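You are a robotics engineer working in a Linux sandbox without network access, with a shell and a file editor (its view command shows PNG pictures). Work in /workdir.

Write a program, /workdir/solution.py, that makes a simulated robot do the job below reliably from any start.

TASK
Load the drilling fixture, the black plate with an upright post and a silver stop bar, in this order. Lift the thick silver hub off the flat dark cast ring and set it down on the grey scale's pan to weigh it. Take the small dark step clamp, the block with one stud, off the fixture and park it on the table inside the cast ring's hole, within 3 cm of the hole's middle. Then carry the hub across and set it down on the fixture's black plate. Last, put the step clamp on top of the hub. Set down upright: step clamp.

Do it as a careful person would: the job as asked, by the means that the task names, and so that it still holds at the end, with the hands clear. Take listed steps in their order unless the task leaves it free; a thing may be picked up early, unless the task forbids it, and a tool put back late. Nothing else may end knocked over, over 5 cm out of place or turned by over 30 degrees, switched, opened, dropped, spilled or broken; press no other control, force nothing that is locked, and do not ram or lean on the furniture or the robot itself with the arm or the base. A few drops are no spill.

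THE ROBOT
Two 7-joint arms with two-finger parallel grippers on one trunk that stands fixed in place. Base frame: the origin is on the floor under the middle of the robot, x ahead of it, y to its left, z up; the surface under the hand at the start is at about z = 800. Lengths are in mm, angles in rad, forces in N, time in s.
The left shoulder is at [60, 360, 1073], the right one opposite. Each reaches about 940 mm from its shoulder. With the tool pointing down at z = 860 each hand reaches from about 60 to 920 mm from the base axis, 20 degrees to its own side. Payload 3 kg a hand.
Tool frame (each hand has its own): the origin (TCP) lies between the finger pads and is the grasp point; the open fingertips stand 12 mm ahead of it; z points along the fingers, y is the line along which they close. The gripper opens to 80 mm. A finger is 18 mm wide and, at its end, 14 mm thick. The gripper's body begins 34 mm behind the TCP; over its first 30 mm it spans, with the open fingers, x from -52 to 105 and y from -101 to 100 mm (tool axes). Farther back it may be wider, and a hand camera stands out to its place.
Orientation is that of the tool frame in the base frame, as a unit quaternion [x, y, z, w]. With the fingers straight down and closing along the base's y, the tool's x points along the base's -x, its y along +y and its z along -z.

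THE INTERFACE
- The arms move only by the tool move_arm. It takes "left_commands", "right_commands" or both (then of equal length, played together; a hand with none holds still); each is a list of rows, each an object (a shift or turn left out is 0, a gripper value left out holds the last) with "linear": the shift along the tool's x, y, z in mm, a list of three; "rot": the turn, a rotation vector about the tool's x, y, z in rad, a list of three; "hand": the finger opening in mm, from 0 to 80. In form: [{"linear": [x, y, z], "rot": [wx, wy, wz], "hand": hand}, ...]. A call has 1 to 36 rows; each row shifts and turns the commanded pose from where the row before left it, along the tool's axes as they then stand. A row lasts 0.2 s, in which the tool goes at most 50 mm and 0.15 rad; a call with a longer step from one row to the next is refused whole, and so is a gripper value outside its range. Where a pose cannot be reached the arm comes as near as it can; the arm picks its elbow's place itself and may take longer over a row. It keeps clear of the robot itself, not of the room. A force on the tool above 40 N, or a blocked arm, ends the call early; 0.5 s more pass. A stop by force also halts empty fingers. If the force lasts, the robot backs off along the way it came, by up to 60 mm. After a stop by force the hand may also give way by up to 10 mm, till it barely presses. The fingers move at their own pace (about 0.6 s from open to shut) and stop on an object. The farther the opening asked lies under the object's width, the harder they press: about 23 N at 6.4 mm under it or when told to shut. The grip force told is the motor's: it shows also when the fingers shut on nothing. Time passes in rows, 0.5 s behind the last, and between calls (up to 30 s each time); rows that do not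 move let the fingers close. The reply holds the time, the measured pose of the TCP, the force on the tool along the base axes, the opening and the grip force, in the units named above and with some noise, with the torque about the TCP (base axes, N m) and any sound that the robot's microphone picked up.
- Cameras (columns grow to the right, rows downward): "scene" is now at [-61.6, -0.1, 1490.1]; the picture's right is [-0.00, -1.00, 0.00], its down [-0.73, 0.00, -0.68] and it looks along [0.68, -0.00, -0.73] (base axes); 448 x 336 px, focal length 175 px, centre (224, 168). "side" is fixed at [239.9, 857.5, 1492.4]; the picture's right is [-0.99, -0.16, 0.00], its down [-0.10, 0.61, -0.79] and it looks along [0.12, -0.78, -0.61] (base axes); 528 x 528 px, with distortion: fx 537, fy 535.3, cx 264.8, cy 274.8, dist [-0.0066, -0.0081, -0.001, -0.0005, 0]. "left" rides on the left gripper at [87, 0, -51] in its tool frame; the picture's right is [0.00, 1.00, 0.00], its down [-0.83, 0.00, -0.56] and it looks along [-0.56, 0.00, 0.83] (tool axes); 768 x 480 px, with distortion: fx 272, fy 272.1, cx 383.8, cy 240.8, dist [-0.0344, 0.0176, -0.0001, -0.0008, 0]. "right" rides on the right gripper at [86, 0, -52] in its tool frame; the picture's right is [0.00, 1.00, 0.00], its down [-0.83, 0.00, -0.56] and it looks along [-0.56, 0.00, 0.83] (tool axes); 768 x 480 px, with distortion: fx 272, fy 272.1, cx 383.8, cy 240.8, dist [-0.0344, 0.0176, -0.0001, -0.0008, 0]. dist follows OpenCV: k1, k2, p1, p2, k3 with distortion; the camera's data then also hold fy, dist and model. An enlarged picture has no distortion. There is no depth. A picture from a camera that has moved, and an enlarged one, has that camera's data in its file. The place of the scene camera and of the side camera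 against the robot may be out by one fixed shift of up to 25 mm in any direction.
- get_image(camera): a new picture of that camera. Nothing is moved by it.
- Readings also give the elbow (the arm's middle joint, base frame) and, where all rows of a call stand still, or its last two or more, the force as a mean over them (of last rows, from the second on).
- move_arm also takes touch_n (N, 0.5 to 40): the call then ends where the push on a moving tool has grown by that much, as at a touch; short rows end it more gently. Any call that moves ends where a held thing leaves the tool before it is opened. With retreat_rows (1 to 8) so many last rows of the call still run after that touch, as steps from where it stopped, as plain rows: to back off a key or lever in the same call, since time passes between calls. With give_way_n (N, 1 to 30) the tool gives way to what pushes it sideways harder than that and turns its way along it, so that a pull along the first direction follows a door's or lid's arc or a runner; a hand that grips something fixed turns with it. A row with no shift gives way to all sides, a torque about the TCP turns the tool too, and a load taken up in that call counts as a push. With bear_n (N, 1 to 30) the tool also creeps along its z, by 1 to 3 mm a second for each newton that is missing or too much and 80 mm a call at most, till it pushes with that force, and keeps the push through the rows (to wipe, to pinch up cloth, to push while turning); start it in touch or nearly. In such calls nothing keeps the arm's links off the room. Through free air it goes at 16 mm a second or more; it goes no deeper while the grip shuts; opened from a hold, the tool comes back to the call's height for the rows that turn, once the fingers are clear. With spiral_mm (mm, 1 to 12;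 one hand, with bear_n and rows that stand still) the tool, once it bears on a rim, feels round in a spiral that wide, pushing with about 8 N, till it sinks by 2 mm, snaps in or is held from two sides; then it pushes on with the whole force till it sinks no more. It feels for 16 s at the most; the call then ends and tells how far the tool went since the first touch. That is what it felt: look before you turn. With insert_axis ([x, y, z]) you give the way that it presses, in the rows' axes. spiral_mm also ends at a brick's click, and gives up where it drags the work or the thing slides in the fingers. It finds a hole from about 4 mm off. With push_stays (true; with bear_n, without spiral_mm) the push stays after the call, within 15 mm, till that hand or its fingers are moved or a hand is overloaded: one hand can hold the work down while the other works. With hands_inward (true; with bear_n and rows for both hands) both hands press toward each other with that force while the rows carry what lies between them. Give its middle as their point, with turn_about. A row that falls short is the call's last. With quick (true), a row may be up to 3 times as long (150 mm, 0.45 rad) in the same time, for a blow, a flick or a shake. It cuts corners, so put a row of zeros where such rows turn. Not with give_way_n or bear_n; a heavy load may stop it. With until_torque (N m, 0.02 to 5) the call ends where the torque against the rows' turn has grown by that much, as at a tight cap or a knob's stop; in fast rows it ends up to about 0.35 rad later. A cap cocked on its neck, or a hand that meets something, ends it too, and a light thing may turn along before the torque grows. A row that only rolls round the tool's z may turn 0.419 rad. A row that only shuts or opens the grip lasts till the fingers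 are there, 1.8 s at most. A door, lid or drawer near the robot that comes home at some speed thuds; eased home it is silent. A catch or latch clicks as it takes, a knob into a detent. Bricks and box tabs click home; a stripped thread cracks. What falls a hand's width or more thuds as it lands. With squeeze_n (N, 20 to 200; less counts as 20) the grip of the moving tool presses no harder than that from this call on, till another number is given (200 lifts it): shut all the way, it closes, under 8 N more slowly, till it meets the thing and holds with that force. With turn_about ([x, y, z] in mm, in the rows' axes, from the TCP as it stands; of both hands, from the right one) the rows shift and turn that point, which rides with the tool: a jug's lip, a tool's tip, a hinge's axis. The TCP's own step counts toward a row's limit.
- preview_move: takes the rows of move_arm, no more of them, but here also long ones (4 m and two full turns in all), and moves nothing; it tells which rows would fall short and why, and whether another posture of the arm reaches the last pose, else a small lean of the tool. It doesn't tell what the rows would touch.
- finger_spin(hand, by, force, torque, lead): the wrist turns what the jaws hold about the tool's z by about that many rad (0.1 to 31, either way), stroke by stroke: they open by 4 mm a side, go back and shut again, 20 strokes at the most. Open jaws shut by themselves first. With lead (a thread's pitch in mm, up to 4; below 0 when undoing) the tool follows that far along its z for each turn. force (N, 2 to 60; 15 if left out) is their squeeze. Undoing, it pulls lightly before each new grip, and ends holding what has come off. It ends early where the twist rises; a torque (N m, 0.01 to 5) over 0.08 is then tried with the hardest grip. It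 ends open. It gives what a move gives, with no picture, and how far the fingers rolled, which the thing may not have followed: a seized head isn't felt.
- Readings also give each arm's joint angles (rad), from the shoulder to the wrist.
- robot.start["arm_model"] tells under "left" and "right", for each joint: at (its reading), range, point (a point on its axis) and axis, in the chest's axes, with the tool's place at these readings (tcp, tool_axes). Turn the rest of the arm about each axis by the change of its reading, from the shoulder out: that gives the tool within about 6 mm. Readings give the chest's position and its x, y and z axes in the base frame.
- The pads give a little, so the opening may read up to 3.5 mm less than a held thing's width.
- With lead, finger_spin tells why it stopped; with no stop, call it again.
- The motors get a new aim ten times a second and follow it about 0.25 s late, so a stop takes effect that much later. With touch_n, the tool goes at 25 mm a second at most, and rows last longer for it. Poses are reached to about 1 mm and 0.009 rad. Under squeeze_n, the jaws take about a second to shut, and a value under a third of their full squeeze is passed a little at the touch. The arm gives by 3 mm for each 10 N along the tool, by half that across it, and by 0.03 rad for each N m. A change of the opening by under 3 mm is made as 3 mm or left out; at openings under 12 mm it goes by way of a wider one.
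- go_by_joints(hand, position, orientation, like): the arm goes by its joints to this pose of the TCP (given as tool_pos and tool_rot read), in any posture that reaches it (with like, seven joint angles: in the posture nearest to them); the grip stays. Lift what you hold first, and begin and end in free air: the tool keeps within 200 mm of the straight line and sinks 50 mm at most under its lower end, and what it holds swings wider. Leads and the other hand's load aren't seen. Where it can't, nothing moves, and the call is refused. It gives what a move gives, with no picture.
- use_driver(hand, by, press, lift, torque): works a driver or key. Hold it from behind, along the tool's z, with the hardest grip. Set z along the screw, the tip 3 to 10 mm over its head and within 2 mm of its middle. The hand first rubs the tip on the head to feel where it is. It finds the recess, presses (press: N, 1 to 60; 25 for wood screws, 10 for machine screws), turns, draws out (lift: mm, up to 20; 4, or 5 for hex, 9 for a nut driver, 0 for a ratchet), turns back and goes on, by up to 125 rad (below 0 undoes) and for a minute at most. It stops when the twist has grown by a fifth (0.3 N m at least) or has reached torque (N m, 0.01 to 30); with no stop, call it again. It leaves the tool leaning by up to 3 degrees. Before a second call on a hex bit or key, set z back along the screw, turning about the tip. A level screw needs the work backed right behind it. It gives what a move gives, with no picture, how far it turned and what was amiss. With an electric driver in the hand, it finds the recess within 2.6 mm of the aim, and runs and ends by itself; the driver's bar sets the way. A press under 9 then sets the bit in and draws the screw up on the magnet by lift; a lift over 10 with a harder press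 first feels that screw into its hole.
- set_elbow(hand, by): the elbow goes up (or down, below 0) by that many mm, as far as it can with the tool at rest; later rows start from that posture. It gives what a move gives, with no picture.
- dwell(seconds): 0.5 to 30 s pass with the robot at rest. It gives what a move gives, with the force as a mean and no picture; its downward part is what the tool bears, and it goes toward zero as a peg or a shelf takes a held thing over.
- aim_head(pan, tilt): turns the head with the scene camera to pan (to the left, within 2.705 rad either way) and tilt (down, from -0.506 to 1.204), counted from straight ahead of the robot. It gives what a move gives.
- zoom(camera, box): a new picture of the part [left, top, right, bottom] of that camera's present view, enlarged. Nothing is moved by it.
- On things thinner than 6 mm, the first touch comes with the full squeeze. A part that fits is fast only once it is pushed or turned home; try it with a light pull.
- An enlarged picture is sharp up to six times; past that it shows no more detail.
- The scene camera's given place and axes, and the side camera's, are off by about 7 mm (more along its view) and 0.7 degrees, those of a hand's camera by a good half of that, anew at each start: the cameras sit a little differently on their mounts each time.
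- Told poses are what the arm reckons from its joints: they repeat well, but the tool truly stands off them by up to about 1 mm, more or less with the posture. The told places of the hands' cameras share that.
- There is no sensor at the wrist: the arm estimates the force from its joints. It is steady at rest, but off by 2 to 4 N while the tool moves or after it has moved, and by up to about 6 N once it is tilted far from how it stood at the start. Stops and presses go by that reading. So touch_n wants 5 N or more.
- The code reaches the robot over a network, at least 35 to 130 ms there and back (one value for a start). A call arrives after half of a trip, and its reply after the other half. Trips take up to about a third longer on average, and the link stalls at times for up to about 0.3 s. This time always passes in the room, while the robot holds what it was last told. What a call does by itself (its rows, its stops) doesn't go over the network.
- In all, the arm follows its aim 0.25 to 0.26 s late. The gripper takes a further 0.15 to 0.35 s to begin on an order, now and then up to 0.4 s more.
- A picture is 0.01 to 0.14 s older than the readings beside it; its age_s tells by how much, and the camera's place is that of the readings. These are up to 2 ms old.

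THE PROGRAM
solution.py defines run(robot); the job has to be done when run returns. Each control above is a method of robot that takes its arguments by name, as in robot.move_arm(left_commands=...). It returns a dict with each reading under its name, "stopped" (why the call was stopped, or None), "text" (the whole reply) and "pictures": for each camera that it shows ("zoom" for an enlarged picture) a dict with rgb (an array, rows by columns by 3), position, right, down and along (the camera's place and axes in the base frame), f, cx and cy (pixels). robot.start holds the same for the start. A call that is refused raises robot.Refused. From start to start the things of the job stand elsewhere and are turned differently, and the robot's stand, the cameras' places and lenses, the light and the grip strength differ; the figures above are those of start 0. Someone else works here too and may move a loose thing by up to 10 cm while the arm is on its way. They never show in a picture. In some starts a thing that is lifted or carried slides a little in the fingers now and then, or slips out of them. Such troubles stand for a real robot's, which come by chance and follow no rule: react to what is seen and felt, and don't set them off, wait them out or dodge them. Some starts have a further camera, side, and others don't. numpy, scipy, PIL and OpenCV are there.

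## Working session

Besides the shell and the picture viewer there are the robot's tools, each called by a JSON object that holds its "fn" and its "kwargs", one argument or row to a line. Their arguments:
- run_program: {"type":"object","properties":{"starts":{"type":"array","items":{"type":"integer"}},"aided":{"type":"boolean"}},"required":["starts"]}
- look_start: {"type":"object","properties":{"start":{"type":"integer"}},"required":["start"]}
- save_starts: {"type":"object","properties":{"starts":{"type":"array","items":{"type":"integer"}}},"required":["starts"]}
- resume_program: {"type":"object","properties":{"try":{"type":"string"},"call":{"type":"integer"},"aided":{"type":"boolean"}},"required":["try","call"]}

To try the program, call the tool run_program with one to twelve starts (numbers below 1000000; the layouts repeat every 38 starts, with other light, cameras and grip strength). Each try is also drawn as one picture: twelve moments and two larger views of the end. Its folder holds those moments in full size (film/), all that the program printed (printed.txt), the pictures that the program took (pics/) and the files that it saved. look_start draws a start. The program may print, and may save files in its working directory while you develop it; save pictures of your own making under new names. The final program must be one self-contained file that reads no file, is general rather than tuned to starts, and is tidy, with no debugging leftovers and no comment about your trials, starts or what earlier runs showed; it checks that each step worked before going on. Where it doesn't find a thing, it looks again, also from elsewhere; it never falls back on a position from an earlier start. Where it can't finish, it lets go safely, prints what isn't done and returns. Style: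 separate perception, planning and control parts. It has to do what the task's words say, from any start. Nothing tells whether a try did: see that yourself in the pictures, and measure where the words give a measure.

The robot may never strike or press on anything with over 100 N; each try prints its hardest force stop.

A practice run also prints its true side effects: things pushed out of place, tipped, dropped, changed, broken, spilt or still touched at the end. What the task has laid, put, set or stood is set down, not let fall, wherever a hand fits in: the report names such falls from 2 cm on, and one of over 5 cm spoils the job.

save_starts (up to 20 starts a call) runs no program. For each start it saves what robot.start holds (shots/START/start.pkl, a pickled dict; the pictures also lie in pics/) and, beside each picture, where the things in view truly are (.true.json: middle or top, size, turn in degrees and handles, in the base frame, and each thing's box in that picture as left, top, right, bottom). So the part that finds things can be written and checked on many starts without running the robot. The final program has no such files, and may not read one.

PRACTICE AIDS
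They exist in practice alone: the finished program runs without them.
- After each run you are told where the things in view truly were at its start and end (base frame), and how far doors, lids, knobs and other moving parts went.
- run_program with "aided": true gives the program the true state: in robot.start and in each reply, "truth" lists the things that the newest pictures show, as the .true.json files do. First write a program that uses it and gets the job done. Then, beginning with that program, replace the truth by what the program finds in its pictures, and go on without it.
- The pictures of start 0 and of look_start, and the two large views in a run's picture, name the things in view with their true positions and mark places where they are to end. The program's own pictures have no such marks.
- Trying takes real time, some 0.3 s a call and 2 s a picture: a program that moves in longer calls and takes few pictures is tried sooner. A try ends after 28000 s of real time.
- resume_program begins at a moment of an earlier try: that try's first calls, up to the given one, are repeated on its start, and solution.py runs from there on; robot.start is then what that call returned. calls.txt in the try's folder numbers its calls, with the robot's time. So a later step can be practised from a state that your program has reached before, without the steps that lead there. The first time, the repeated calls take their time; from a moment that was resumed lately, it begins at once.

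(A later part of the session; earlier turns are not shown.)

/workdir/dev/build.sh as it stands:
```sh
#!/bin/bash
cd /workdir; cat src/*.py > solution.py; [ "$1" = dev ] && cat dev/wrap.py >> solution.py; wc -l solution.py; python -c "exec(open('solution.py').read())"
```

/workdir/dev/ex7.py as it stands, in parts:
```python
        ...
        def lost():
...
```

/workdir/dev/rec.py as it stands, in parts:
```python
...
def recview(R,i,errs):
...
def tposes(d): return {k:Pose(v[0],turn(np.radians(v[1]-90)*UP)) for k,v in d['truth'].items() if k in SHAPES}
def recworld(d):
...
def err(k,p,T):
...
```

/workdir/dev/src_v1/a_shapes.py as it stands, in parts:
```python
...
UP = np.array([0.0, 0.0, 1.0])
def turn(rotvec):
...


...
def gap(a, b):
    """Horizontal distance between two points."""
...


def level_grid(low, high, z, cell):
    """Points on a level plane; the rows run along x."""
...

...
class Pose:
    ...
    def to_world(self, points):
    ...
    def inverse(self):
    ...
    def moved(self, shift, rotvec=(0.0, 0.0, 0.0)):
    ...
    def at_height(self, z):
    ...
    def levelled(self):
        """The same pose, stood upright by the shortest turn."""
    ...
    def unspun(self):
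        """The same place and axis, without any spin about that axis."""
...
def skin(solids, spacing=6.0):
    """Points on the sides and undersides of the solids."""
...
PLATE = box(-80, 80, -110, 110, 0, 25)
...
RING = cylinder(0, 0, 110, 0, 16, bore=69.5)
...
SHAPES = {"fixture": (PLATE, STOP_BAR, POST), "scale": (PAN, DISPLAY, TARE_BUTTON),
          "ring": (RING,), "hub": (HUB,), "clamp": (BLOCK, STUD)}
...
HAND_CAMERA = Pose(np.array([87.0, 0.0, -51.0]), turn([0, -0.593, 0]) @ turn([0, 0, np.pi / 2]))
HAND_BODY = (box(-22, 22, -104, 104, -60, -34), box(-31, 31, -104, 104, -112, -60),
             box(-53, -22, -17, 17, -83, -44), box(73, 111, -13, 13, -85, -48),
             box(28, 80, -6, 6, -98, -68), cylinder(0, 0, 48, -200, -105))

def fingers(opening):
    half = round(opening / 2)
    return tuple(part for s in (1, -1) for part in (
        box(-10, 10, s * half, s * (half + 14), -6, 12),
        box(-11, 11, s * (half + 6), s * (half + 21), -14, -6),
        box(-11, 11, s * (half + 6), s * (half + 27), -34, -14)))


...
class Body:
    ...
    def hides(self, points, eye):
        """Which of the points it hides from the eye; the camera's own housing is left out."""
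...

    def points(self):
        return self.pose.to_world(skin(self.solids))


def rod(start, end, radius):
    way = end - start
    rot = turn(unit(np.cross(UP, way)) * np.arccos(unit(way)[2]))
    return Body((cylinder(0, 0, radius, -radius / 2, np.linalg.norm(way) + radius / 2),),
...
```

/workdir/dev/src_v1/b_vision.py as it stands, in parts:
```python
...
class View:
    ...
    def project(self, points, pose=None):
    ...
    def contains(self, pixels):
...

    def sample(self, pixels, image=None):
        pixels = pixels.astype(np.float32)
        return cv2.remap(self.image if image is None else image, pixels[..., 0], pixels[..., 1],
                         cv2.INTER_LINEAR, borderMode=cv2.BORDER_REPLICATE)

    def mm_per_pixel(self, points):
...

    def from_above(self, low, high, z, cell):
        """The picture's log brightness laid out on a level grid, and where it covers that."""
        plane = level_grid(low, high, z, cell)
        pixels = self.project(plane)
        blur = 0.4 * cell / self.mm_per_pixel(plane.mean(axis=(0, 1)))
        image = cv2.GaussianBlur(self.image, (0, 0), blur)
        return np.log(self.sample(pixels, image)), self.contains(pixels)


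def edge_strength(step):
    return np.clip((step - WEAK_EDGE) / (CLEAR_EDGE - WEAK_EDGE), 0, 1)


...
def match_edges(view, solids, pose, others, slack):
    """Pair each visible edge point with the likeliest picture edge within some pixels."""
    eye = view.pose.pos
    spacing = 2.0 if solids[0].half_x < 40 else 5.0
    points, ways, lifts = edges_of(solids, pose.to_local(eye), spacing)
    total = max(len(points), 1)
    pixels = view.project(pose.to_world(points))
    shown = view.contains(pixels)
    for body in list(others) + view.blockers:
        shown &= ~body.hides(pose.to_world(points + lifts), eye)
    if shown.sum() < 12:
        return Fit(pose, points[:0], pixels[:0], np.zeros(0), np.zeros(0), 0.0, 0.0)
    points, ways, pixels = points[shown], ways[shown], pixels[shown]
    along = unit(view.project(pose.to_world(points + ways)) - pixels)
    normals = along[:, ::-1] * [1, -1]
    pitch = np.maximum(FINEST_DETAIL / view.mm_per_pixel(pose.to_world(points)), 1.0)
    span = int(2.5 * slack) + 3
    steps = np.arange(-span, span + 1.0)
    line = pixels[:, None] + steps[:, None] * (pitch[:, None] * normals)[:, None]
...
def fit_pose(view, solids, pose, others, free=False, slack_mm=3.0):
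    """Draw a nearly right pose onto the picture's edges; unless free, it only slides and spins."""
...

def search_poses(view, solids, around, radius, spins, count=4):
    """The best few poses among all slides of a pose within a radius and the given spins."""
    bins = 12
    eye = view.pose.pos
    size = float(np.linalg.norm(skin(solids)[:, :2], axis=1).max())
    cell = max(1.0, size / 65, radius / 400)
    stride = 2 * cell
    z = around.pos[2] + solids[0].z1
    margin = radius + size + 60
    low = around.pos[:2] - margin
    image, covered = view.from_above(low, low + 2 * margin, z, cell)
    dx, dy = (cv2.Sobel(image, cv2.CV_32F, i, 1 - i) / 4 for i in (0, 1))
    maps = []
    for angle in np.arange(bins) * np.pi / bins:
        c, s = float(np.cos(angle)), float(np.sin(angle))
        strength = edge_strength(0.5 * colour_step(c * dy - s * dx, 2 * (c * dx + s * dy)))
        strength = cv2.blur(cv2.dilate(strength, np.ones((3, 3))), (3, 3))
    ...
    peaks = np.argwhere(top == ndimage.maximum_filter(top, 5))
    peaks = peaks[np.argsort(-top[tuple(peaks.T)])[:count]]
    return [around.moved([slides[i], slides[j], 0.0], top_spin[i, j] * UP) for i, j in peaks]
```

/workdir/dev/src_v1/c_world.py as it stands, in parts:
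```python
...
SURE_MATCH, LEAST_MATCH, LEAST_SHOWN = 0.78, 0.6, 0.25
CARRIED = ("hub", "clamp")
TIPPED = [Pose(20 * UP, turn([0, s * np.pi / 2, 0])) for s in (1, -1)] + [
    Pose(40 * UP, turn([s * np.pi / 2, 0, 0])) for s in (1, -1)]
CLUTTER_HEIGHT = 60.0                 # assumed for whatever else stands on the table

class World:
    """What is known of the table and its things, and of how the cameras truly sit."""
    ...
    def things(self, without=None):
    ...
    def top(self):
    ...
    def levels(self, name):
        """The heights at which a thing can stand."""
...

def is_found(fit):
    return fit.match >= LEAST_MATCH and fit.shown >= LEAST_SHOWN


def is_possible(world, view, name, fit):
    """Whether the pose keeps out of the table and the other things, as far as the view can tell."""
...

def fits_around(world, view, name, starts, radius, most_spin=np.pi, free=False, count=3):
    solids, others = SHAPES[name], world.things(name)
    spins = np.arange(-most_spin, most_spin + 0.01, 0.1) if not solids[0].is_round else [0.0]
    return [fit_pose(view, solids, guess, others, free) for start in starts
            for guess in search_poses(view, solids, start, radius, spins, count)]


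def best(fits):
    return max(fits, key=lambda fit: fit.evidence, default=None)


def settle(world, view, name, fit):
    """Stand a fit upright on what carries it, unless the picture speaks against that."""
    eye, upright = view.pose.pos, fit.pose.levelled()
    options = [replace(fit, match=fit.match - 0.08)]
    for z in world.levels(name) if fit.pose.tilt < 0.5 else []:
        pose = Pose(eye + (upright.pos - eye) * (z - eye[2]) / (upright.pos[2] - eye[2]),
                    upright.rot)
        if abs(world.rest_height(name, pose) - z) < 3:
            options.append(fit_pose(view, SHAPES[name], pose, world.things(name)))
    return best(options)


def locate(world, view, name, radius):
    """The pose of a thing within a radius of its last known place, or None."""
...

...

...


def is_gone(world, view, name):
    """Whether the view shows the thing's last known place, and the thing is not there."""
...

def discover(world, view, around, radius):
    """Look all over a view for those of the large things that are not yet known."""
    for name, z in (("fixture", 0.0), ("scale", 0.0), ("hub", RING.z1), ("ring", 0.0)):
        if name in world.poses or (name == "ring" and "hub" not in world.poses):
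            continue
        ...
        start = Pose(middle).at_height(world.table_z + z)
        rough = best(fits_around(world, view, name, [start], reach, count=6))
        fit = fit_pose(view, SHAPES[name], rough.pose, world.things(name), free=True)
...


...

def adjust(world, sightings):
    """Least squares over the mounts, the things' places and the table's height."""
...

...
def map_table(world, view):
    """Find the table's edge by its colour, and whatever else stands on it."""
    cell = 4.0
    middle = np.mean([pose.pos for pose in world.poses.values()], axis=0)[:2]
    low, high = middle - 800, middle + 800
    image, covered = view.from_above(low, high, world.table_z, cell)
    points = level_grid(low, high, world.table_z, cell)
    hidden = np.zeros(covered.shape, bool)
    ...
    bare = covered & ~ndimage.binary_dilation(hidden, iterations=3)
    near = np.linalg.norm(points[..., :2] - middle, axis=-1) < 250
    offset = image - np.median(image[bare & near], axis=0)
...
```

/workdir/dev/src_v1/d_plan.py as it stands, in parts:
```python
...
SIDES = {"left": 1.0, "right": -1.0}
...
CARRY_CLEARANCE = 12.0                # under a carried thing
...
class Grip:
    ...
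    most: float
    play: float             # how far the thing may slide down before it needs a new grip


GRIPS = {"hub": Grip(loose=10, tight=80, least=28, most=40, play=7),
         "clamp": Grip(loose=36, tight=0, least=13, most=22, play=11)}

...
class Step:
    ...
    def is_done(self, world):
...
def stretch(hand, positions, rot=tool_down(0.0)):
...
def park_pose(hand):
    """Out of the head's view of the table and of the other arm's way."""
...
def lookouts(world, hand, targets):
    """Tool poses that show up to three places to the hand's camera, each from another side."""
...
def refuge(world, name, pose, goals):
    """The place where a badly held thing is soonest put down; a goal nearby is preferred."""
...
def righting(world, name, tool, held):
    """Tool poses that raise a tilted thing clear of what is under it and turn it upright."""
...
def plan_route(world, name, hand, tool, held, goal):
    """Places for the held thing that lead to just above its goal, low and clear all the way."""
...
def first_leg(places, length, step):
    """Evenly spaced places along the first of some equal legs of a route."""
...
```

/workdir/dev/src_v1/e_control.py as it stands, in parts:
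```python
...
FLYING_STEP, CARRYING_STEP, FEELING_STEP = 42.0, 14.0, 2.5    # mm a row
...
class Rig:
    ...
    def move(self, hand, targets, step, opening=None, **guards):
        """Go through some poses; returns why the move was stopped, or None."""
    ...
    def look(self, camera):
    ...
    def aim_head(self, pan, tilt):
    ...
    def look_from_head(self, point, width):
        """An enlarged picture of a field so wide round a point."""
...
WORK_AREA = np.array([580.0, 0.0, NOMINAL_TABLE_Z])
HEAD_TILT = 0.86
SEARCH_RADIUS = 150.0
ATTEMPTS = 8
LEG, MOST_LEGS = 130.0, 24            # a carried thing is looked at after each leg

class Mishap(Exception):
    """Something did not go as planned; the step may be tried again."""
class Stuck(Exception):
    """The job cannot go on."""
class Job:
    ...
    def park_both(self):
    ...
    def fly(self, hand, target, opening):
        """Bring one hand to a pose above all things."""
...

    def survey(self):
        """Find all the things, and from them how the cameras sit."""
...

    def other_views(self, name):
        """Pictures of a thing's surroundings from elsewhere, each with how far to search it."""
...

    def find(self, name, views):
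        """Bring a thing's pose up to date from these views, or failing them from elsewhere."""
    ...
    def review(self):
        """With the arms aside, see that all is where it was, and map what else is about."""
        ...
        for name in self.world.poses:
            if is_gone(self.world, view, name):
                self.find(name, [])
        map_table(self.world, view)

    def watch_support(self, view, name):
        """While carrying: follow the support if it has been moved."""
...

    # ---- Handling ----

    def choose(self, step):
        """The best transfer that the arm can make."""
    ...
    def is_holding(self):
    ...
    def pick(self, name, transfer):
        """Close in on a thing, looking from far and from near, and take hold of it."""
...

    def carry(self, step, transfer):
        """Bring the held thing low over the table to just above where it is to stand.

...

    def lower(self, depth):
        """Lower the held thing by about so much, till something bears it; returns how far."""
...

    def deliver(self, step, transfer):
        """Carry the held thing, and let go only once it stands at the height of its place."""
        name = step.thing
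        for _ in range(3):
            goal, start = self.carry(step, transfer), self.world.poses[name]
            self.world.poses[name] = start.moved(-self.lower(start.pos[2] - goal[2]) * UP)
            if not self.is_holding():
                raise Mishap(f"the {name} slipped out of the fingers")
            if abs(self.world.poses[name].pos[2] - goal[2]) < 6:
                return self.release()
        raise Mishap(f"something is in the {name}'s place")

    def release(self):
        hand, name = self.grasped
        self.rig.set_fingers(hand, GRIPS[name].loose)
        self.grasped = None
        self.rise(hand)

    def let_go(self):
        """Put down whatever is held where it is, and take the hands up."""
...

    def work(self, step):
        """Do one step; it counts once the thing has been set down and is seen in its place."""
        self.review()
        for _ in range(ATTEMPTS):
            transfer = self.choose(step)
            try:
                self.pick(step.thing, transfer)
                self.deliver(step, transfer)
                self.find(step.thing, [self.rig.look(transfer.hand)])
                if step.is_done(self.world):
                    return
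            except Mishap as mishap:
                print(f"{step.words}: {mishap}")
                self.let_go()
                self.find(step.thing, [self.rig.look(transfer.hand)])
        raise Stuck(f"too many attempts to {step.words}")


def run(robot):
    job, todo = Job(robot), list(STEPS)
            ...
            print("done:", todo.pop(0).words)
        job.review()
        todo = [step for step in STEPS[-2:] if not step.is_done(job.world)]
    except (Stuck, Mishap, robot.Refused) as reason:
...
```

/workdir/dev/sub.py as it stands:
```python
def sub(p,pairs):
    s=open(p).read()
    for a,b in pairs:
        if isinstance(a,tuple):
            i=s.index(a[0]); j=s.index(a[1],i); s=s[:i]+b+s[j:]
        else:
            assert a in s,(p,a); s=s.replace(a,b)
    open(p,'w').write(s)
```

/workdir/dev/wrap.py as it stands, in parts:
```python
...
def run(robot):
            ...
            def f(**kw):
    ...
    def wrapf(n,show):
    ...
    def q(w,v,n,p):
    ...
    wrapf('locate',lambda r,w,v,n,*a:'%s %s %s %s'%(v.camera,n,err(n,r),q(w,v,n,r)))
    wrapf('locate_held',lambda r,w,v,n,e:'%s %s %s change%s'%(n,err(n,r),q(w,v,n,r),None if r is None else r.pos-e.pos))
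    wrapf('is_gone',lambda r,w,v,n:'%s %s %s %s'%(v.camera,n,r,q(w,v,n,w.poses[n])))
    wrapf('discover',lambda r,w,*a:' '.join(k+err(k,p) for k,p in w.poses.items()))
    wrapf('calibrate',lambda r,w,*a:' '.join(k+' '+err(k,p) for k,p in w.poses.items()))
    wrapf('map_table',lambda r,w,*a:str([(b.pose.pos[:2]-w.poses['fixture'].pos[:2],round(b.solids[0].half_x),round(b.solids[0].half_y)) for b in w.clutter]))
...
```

View /workdir/m1.png

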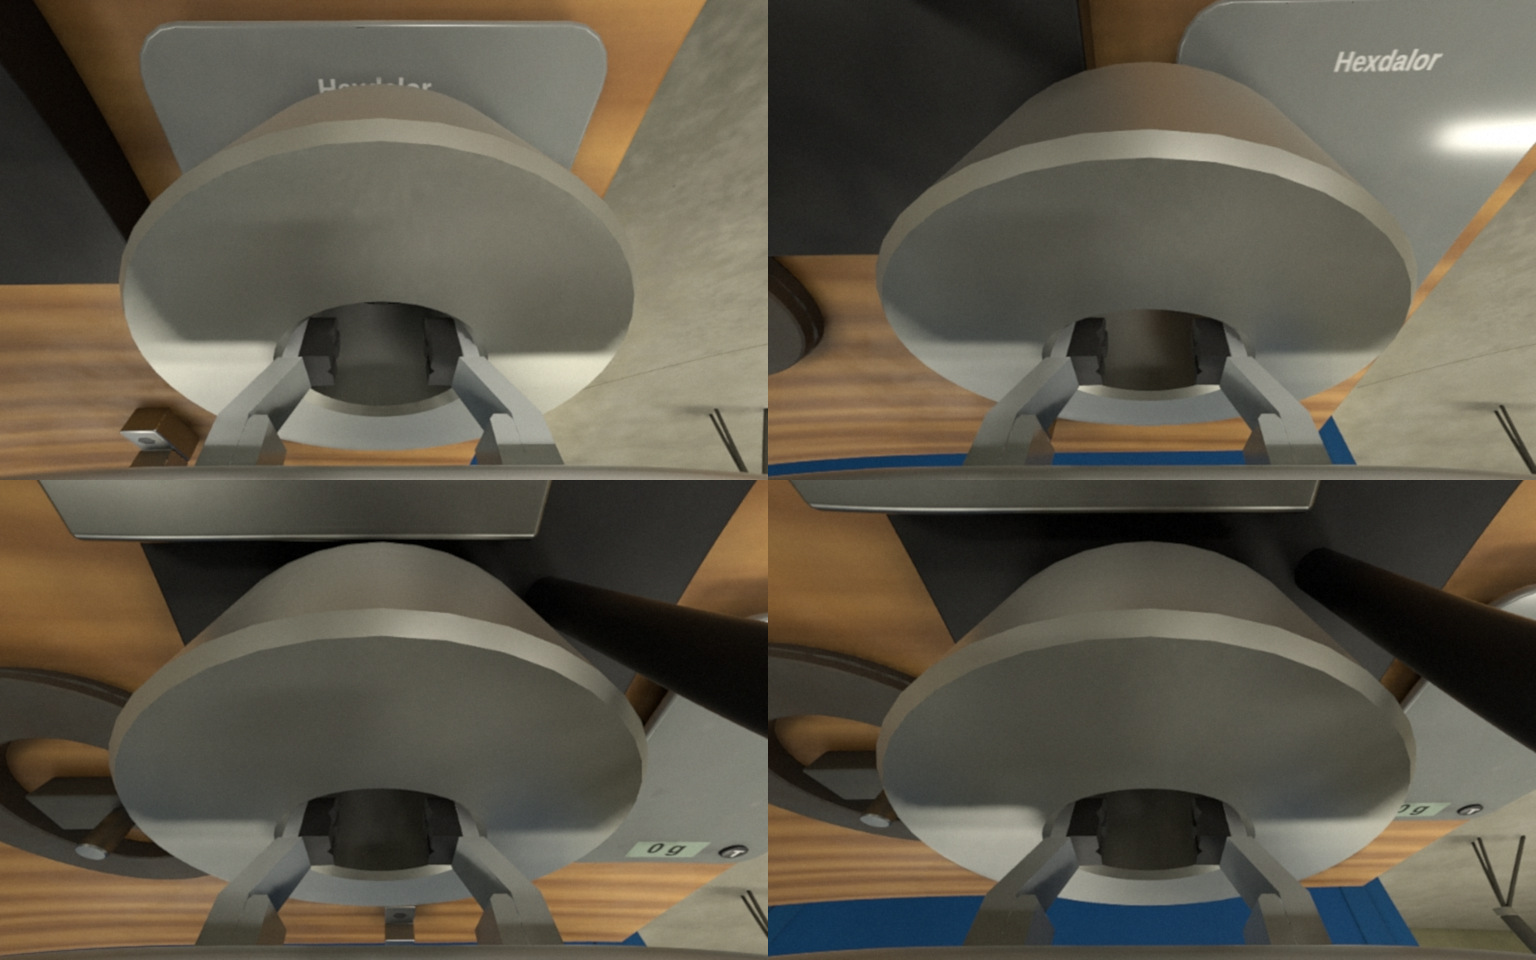

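```bash
cd /workdir; python - <<'E'
exec(open('dev/sub.py').read())
sub('src/b_vision.py',[(("    def from_above(","def edge_strength"),'''    def from_above(self, plane, others):
        """The picture's log brightness on a level grid, and where nothing known hides that grid."""
        pixels = self.project(plane)
        blur = 0.4 * gap(plane[0, 0], plane[0, 1]) / self.mm_per_pixel(plane.mean(axis=(0, 1)))
        image = cv2.GaussianBlur(self.image, (0, 0), blur)
        sparse_plane = plane[1::3, 1::3]
        hidden = self.is_hidden(sparse_plane.reshape(-1, 3), others).reshape(sparse_plane.shape[:2])
        hidden = cv2.resize(ndimage.binary_dilation(hidden).astype(np.uint8), plane.shape[1::-1])
        return np.log(self.sample(pixels, image)), self.contains(pixels) & (hidden == 0)


'''),
('''    def sample(self, pixels, image=None):''','''    def is_hidden(self, points, others):
        eye = self.pose.pos
        return np.any([body.hides(points, eye) for body in others + self.blockers], axis=0)

    def sample(self, pixels, image=None):'''),
('''    shown = view.contains(pixels)
    for body in list(others) + view.blockers:
        shown &= ~body.hides(pose.to_world(points + lifts), eye)
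''','''    shown = view.contains(pixels) & ~view.is_hidden(pose.to_world(points + lifts), others)
'''),
('''def search_poses(view, solids, around, radius, spins, count=4):
    """The best few poses among all slides of a pose within a radius and the given spins."""''',
'''def search_poses(view, solids, around, others, radius, spins, count):
    """The best few among all slides and spins of a pose; three at most from any one place."""'''),
('view.from_above(low, low + 2 * margin, z, cell)','view.from_above(level_grid(low, low + 2 * margin, z, cell), others)'),
('''    peaks = peaks[np.argsort(-top[tuple(peaks.T)])[:count]]
''','''    peaks = peaks[np.argsort(-top[tuple(peaks.T)])[:200]]
    together = np.linalg.norm(peaks[:, None] - peaks, axis=-1) * stride < size
    peaks = peaks[np.tril(together, -1).sum(axis=1) < 3][:count]
'''),
])
sub('src/c_world.py',[
(('TIPPED = [','CLUTTER_HEIGHT'),'''FALLEN_TILTS = {"hub": [(angle, 0, 0) for angle in (0.12, 0.24, 0.36)],
                "clamp": [angle * axis for angle in (0.25, -0.25, 0.55, -0.55, 1.57, -1.57)
                          for axis in np.eye(3)[:2]]}
'''),
(('def fits_around','def best'),'''def fits_around(world, view, name, starts, radius, most_spin=np.pi, free=False, count=3):
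    solids, others = SHAPES[name], world.things(name)
    spins = np.arange(-most_spin, most_spin + 0.01, 0.1)
    return [fit_pose(view, solids, guess, others, free) for start in starts
            for guess in search_poses(view, solids, start, others, radius,
                                      [0.0] if is_round(name) and start.tilt < 0.1 else spins, count)]


def half_turns(name, pose):
    """A pose and, for a thing that is not round, the same with its ends exchanged."""
    return [pose] if is_round(name) else [pose, pose @ Pose(np.zeros(3), turn(np.pi * UP))]


def fallen_poses(world, name):
    """The thing at its last known place, leaning on an edge or lying on a side."""
    for tilt in FALLEN_TILTS[name]:
        pose = Pose(world.poses[name].pos, turn(tilt))
        yield pose.moved((world.table_z + 6 - Body(SHAPES[name], pose).bottom) * UP)


'''),
(('def locate(','def discover'),'''def locate(world, view, name, radius, least_match=LEAST_MATCH):
    """The pose of a thing within a radius of its last known place, or None."""
    last, free = world.poses[name], name in CARRIED
    searches = [([last], 12.0, 0.2),
                ([last.levelled().at_height(z) for z in world.levels(name)], radius, np.pi)]
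    if free:
        searches.append((fallen_poses(world, name), radius, np.pi))
    fits = []
    for starts, reach, most_spin in searches:
        fits += [fit for fit in fits_around(world, view, name, starts, reach, most_spin, free)
                 if is_found(fit, least_match) and is_possible(world, view, name, fit)]
        if fits and best(fits).match >= SURE_MATCH:
            break
    if not fits:
        return None
    fit = best([best(fits)] + [fit_pose(view, SHAPES[name], pose, world.things(name), free)
                               for pose in half_turns(name, best(fits).pose)[1:]])
    pose = (settle(world, view, name, fit) if free else fit).pose
    return pose.unspun() if is_round(name) else pose


def is_there(world, view, name):
    """Whether the thing is at its last known place; None if the view does not show that place."""
    pose = world.poses[name]
    if match_edges(view, SHAPES[name], pose, world.things(name), 1.2).shown < LEAST_SHOWN:
        return None
    fit = fit_pose(view, SHAPES[name], pose, world.things(name))
    leeway = 3 + 0.006 * np.linalg.norm(pose.pos - view.pose.pos)
    return fit.match >= LEAST_MATCH and gap(fit.pose.pos, pose.pos) < leeway


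def locate_held(world, view, name, tool, held):
    """The pose of a thing in the fingers, where it may have slid down or swung, or None."""
    solids, others = SHAPES[name], world.things(name)
    fits = [fit_pose(view, solids, tool @ held, others, free=True)]
    if fits[0].match < SURE_MATCH:
        slides = [tool @ Pose(np.zeros(3), turn([0, swing, 0])) @ Pose(drop * UP) @ held
                  for drop in np.arange(0.0, 25.0, 3.0) for swing in np.linspace(-0.36, 0.36, 13)]
        guesses = sorted((match_edges(view, solids, pose, others, 3.0) for pose in slides),
                         key=lambda fit: -fit.evidence)
        fits += [fit_pose(view, solids, guess.pose, others, free=True) for guess in guesses[:3]]
    return best(fits).pose if is_found(best(fits)) else None


'''),
('def is_found(fit):\n    return fit.match >= LEAST_MATCH and','def is_found(fit, least_match=LEAST_MATCH):\n    return fit.match >= least_match and'),
(('        rough = best(fits_around','def adjust'),'''        rough = best(fits_around(world, view, name, [start], reach, count=12))
        fit = fit_pose(view, SHAPES[name], rough.pose, world.things(name), free=True)
        if is_found(fit) and min(rough.shown, fit.shown) > 0.4 and fit.pose.tilt < 0.15:
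            world.poses[name] = rough.pose


def calibrate(world, views):
    """Find how the cameras truly sit, with the things' poses, from what several views share.

    Returns the pairs of camera and thing that then agree.
    """
    sightings = [(view, name, fit) for view in views for name, pose in world.poses.items()
                 for fit in fits_around(world, view, name, [pose], 60.0, 0.1, free=True, count=1)]
    for slack in (3.0, 1.5, 1.2):
        adjust(world, [s for s in sightings if is_found(s[2]) and s[2].shown > 0.35])
        sightings = []
        for name in world.poses:
            fits = max(([match_edges(view, SHAPES[name], pose, world.things(name), slack)
                         for view in views] for pose in half_turns(name, world.poses[name])),
                       key=lambda fits: sum(fit.evidence for fit in fits))
            world.poses[name] = fits[0].pose
            sightings += [(view, name, fit) for view, fit in zip(views, fits)]
    return {(view.camera, name) for view, name, fit in sightings
            if is_found(fit) and fit.shown > 0.35}


'''),
(('    cell = 4.0\n    middle = np.mean','    near = np.linalg'),'''    middle = np.mean([pose.pos for pose in world.poses.values()], axis=0)[:2]
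    points = level_grid(middle - 800, middle + 800, world.table_z, 4.0)
    image, bare = view.from_above(points, world.things())
'''),
])
sub('src/a_shapes.py',[('''    def points(self):
        return self.pose.to_world(skin(self.solids))
''','''    def points(self):
        return self.pose.to_world(skin(self.solids))

    @property
    def bottom(self):
        return float(self.points()[:, 2].min())
'''),
('''

def fingers(opening):''','''

def is_round(name):
    return SHAPES[name][0].is_round


def fingers(opening):''')])
E
cat > dev/t9.py <<'E'
exec(open('/workdir/dev/rec.py').read())
for run in sys.argv[1:]:
    R=pickle.load(open(run+'/rec.pkl','rb'))
    i=[k for k,d in enumerate(R) if d['call']=='zoom'][0]
    w=World(); v=recview(R,i,w.mount_errors); T=tposes(R[i]); t=time.time()
    if not v.blockers: v.blockers=[Body(HAND_BODY,park_pose('left'))]
    discover(w,v,WORK_AREA,517)
    s='%s %.0fs '%(run[5:],time.time()-t)+' '.join(err(k,p,T) for k,p in w.poses.items()); t=time.time()
    vs=[v]+[recview(R,k,w.mount_errors) for k in range(i+1,i+7)]
    ok=calibrate(w,vs)
    mm={n:max(f.match*(f.shown>.35) for u in vs[1:] for f in [match_edges(u,SHAPES[n],p,w.things(n),1.2)]) for n,p in w.poses.items()}
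    print(s,'\n    cal %.0fs'%(time.time()-t),' '.join(err(k,p,T)+' m%.2f'%mm[k] for k,p in w.poses.items()),len(ok),flush=True)
E
python dev/t9.py runs/012_start{20,21,22,23,24,25} > /tmp/a.txt 2>&1 & python dev/t9.py runs/012_start{26,27,28,29,30,31} > /tmp/b.txt 2>&1; wait; cat /tmp/a.txt /tmp/b.txt
```

```text
012_start20 8s fix[11.7 -8.1  0. ]0.0 sca[11.  -8.1  0. ]0.0 hub[ 9.5 -6.4  0. ] rin[ 9.5 -6.6  0. ] 
    cal 17s fix[1.  0.6 0.6]0.3 m0.86 sca[0.4 0.7 0.6]0.1 m0.88 hub[0.8 0.3 0.6] m0.86 rin[0.3 1.3 0.6] m0.86 12
012_start21 8s fix[-3.   5.5  0. ]0.4 sca[-4.6  6.   0. ]0.3 hub[1.6 4.  0. ] rin[-0.7  3.7  0. ] 
    cal 14s fix[-0.5  0.2  0.7]0.1 m0.85 sca[-0.9  0.3  0.7]0.1 m0.85 hub[-0.5  0.2  0.7] m0.85 rin[-0.8  0.6  0.7] m0.89 12
012_start22 7s fix[-19.9   7.2   0. ]0.6 sca[-23.5   5.6   0. ]0.4 hub[-19.6  10.1   0. ] rin[-19.4   9.5   0. ] 
    cal 16s fix[-0.1 -0.5 -1.8]0.3 m0.88 sca[-0.9 -0.3 -1.8]0.1 m0.90 hub[-0.1 -0.8 -1.8] m0.89 rin[-0.6 -0.2 -1.8] m0.89 12
012_start23 7s fix[  2.8 -18.6   0. ]0.0 sca[  3.  -18.1   0. ]-0.3 hub[  1.7 -18.8   0. ] rin[  1.3 -18.5   0. ] 
    cal 16s fix[ 0.6  0.6 -0.8]0.3 m0.86 sca[-0.6  1.1 -0.8]0.3 m0.86 hub[ 1.3  0.9 -0.8] m0.87 rin[ 1.   1.4 -0.8] m0.91 12
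012_start24 7s fix[11.2 22.4  0. ]0.1 sca[10.6 21.4  0. ]0.2 hub[ 8.7 25.7  0. ] rin[ 9.5 25.6  0. ] 
    cal 14s fix[-0.5  0.3  0.1]0.1 m0.89 sca[-0.6  0.1  0.1]0.1 m0.89 hub[-0.5 -0.1  0.1] m0.84 rin[-1.2  0.5  0.1] m0.91 12
012_start25 8s fix[-18.1  16.    0. ]0.2 sca[-19.3  15.8   0. ]0.0 hub[-20.6  18.1   0. ] rin[-20.4  17.8   0. ] 
    cal 16s fix[-0.3 -0.  -0.7]0.2 m0.86 sca[-0.9 -0.2 -0.7]-0.0 m0.91 hub[-0.5 -0.3 -0.7] m0.84 rin[-1.   0.2 -0.7] m0.89 12
012_start26 8s fix[ -4.  -12.1   0. ]-0.2 sca[ -4.8 -13.9   0. ]0.1 hub[-7.7 -8.1  0. ] rin[-6.1 -8.3  0. ] 
    cal 16s fix[ 0.9  0.  -1.4]0.0 m0.85 sca[ 0.7  0.4 -1.4]0.1 m0.86 hub[ 0.8 -0.3 -1.4] m0.88 rin[ 0.4 -0.  -1.4] m0.89 12
012_start27 8s fix[-10.8  -2.3   0. ]0.3 sca[-11.9   1.4   0. ]-179.7 hub[-4.6 -5.4  0. ] rin[-7.8 -5.6  0. ] 
    cal 14s fix[ 0.4 -0.6 -2. ]0.2 m0.91 sca[-0.3  0.1 -2. ]0.2 m0.87 hub[ 0.7 -0.3 -2. ] m0.87 rin[ 0.4  0.1 -2. ] m0.94 12
012_start28 8s fix[13.2  1.2  0. ]-0.3 sca[12.4  0.3  0. ]-0.4 hub[12.1 -2.5  0. ] rin[10.8 -2.3  0. ] 
    cal 16s fix[-0.3  0.2 -0.2]0.2 m0.87 sca[-1.2 -0.2 -0.2]-0.0 m0.90 hub[-0.8  0.3 -0.2] m0.83 rin[-1.2  0.8 -0.2] m0.90 12
012_start29 7s fix[31.8  5.9  0. ]-0.7 sca[35.4  6.7  0. ]-0.4 hub[32.7  3.5  0. ] rin[30.7  3.4  0. ] 
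    cal 17s fix[-0.8  0.5 -0.8]0.1 m0.82 sca[-0.9  0.7 -0.8]0.1 m0.84 hub[-0.8  0.4 -0.8] m0.85 rin[-1.1  0.7 -0.8] m0.86 12
012_start30 8s fix[15.6 10.9  0. ]0.4 sca[15.8 12.6  0. ]0.4 hub[20.9  5.3  0. ] rin[17.1  6.2  0. ] 
    cal 16s fix[-0.5  0.4  0.2]0.1 m0.82 sca[-0.8  0.4  0.2]0.1 m0.92 hub[-0.8  0.2  0.2] m0.90 rin[-1.3  0.7  0.2] m0.90 12
012_start31 7s fix[3.1 2.2 0. ]1.0 sca[-1.  2.  0.]1.0 hub[4.4 6.5 0. ] rin[4.9 6.2 0. ] 
    cal 14s fix[ 0.7  0.  -0.1]0.1 m0.84 sca[ 0.4  0.  -0.1]0.0 m0.86 hub[ 0.3 -0.3 -0.1] m0.84 rin[-0.1  0.3 -0.1] m0.89 12
```

```bash
cd /workdir; python - <<'E'
exec(open('dev/sub.py').read())
sub('src/e_control.py',[
('HEAD_TILT = 0.86\n','''HEAD_TILT = 0.86
OVERVIEWS = ((0.0, 0, 1150), (0.0, -280, 750), (0.0, 280, 750), (-0.5, -450, 1150),
             (0.5, 450, 1150), (0.0, 0, 900))     # head's pan, field's offset to the left, width
'''),
(('    def survey(self):','    def other_views'),'''    def close_views(self):
        """Pictures of the large things from both hands."""
        poses = self.world.poses
        for hand in SIDES:
            nearer = min(poses["scale"].pos, poses["hub"].pos, key=lambda p: stretch(hand, p))
            targets = [poses["fixture"].pos, nearer, (poses["fixture"].pos + nearer) / 2]
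            for tool in lookouts(self.world, hand, targets):
                self.fly(hand, tool, 10)
                yield self.rig.look(hand)

    def survey(self):
        """Find all the things, and from them how the cameras sit."""
        world, rig = self.world, self.rig
        for pan, side, width in OVERVIEWS:
            self.park_both()
            rig.aim_head(pan, HEAD_TILT)
            overview = rig.look_from_head(WORK_AREA + [0, side, 0], width)
            if discover(world, overview, WORK_AREA + [0, side, 0], 0.45 * width):
                views = list(self.close_views())
                if calibrate(world, [overview] + views):
                    break
        else:
            raise Stuck("could not make out the fixture, the scale, the hub and the ring")
        world.poses["clamp"] = world.poses["fixture"].moved(PLATE.z1 * UP)
        self.find("clamp", views[::3])
        self.review()

'''),
('            if is_gone(self.world, view, name):\n                self.find(name, [])','            if not is_there(self.world, view, name):\n                self.find(name, [])'),
(('    def watch_support','    # ---- Handling'),'''    def keep_track_of(self, name, view):
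        """While carrying: follow a thing that has been moved; False if it is lost."""
        world = self.world
        if is_there(world, view, name) is not False:
            return True
        pose = locate(world, view, name, SEARCH_RADIUS, SURE_MATCH)
        if pose is None:
            view = self.rig.look_from_head(world.poses[name].pos, 600.0)
            if is_there(world, view, name):
                return True
            pose = locate(world, view, name, SEARCH_RADIUS, SURE_MATCH)
        world.poses[name] = pose or world.poses[name]
        return pose is not None

'''),
(('    def carry(self','    def lower('),'''    def carry(self, step, hold, spot):
        """Bring the held thing, low all the way, to just above the spot or else the step's goal.

        A thing that has slid far in the fingers, or has met something, goes to the nearest
        place where it can stand instead. Returns the place that it is above.
        """
        world, rig, (hand, name) = self.world, self.rig, self.grasped
        in_trouble, rightings = False, 0
        held = rig.tool(hand).inverse() @ world.poses[name]
        targets = [rig.tool(hand).moved(CARRY_CLEARANCE * UP)]
        for _ in range(MOST_LEGS):
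            stopped = rig.move(hand, targets, CARRYING_STEP)
            world.poses[name] = rig.tool(hand) @ held
            if not self.is_holding():
                raise Mishap(f"the {name} slipped out of the fingers")
            view, tool = rig.look(hand), rig.tool(hand)
            thing = world.poses[name] = locate_held(world, view, name, tool, held) or tool @ held
            held = tool.inverse() @ thing
            slid = np.linalg.norm((held @ hold).pos) > GRIPS[name].play
            astray = spot is None and not self.keep_track_of(step.support, view)
            goal = step.goal(world) if spot is None else spot
            if (slid or stopped or astray) and not in_trouble:
                goal = spot = refuge(world, name, thing, [] if astray else [goal])
                in_trouble = True
            if thing.tilt > GRIPS[name].tilt and rightings < 3:
                targets, rightings = righting(world, name, tool, held), rightings + 1
            elif gap(thing.pos, goal) > 2.5:
                route = plan_route(world, name, hand, tool, held, goal)
                targets = [tool.moved(p - thing.pos) for p in first_leg(route, LEG, CARRYING_STEP)]
            else:
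                return goal
        raise Mishap(f"the {name} did not get to its place")

'''),
(('    def deliver(self','    def release'),'''    def deliver(self, step, transfer):
        """Carry the held thing, and let go only once it stands at the height of its place.

        If something is in that place, the thing goes back to where it came from.
        """
        world, name = self.world, step.thing
        origin = world.poses[name].pos
        for spot in (transfer.spot, transfer.spot, transfer.spot, origin):
            z = self.carry(step, transfer.hold, spot)[2]
            start = world.poses[name]
            world.poses[name] = start.moved(-self.lower(start.pos[2] - z) * UP)
            if not self.is_holding():
                raise Mishap(f"the {name} slipped out of the fingers")
            if Body(SHAPES[name], world.poses[name]).bottom - 5 < z < world.poses[name].pos[2] + 8:
                return self.release()
        raise Mishap(f"something is in the {name}'s place")

'''),
(('    def work(self','def run('),'''    def work(self, step):
        """Do one step; it counts once the thing has been set down and is seen in its place."""
        for _ in range(ATTEMPTS):
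            transfer, set_down = self.choose(step), False
            try:
                self.pick(step.thing, transfer)
                self.deliver(step, transfer)
                set_down = True
            except Mishap as mishap:
                print(f"{step.words}: {mishap}")
                self.let_go()
            self.find(step.thing, [self.rig.look(transfer.hand)])
            self.review()
            if set_down and step.is_done(self.world):
                return
        raise Stuck(f"too many attempts to {step.words}")


'''),
('        job.review()\n        todo','        todo'),
])
sub('src/d_plan.py',[('''    play: float             # how far the thing may slide down before it needs a new grip
''','''    play: float             # how far the thing may slide down before it needs a new grip
    tilt: float             # how far it may tilt before the hand turns it upright
'''),('play=7)','play=7, tilt=0.055)'),('play=11)','play=11, tilt=0.11)')])
sub('src/c_world.py',[
('''    """Look all over a view for those of the large things that are not yet known."""
    for name, z in (("fixture", 0.0), ("scale", 0.0), ("hub", RING.z1), ("ring", 0.0)):
''','''    """Look all over a view for the large things not yet known; tells whether all now are."""
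    for name, z in LARGE_THINGS.items():
'''),
('''            world.poses[name] = rough.pose
''','''            world.poses[name] = rough.pose
    return set(world.poses) == set(LARGE_THINGS)
'''),
('CARRIED = (','LARGE_THINGS = {"fixture": 0.0, "scale": 0.0, "hub": RING.z1, "ring": 0.0}    # and their levels\nCARRIED = ('),
('    Returns the pairs of camera and thing that then agree.','    A thing that neither hand\'s camera bears out is forgotten. Tells whether all agree.'),
(('    return {(view.camera, name) for','def adjust'),'''    agreed = {(view.camera, name) for view, name, fit in sightings
              if is_found(fit, 0.7) and fit.shown > 0.35}
    world.poses = {name: pose for name, pose in world.poses.items()
                   if ("left", name) in agreed or ("right", name) in agreed}
    return (set(world.poses) == set(LARGE_THINGS)
            and {camera for camera, _ in agreed} == set(world.mount_errors))


''')])
sub('dev/wrap.py',[("wrapf('locate_held',lambda r,w,v,n,e:'%s %s %s change%s'%(n,err(n,r),q(w,v,n,r),None if r is None else r.pos-e.pos))","wrapf('locate_held',lambda r,w,v,n,t,h:'%s %s %s change%s'%(n,err(n,r),q(w,v,n,r),None if r is None else r.pos-(t@h).pos))"),
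("wrapf('is_gone'","wrapf('is_there'"),("wrapf('calibrate',lambda r,w,*a:' '","wrapf('calibrate',lambda r,w,*a:str(r)+' '+' '")])
E
cat > dev/t8.py <<'E'
exec(open('/workdir/dev/rec.py').read())
R=pickle.load(open('runs/012_start29/rec.pkl','rb'))
for i in (28,29,30,31,32):
    w=recworld(R[i]); v=recview(R,i,w.mount_errors); tool=v.told@HAND_CAMERA.inverse(); t=time.time()
    if i==28: held=tool.inverse()@w.poses['hub'].moved(3.7*UP)
    p=locate_held(w,v,'hub',tool,held); print(i,err('hub',p,tposes(R[i])),p and np.degrees(p.tilt),time.time()-t)
E
python dev/t8.py; dev/build.sh dev; awk 'length>100' src/*.py
```

```text
28 hub[-1.7  0.4 -0.1] 1.6641252412166452 0.10177755355834961
29 hub[-5.2 -0.2 -0.4] 8.392670083576126 1.120131492614746
30 hub[-5.6  0.4 -0.3] 8.372029999301013 1.1862175464630127
31 hub[-5.   0.1 -0.1] 7.973479335318855 0.8278007507324219
32 hub[-1.9  0.4 -0.8] 1.330138992216574 0.8219602108001709
1453 solution.py
                                      [0.0] if is_round(name) and start.tilt < 0.1 else spins, count)]
```

```bash
cd /workdir; python - <<'E'
exec(open('dev/sub.py').read())
sub('src/c_world.py',[(('def fits_around','def half_turns'),'''def fits_around(world, view, name, starts, radius, most_spin=np.pi, free=False, count=3):
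    solids, others = SHAPES[name], world.things(name)
    fits = []
    for start in starts:
        spin = 0.0 if is_round(name) and start.tilt < 0.1 else most_spin
        guesses = search_poses(view, solids, start, others, radius,
                               np.arange(-spin, spin + 0.01, 0.1), count)
        fits += [fit_pose(view, solids, guess, others, free) for guess in guesses]
    return fits


''')])
E
dev/build.sh dev
```

```text
1456 solution.py
```

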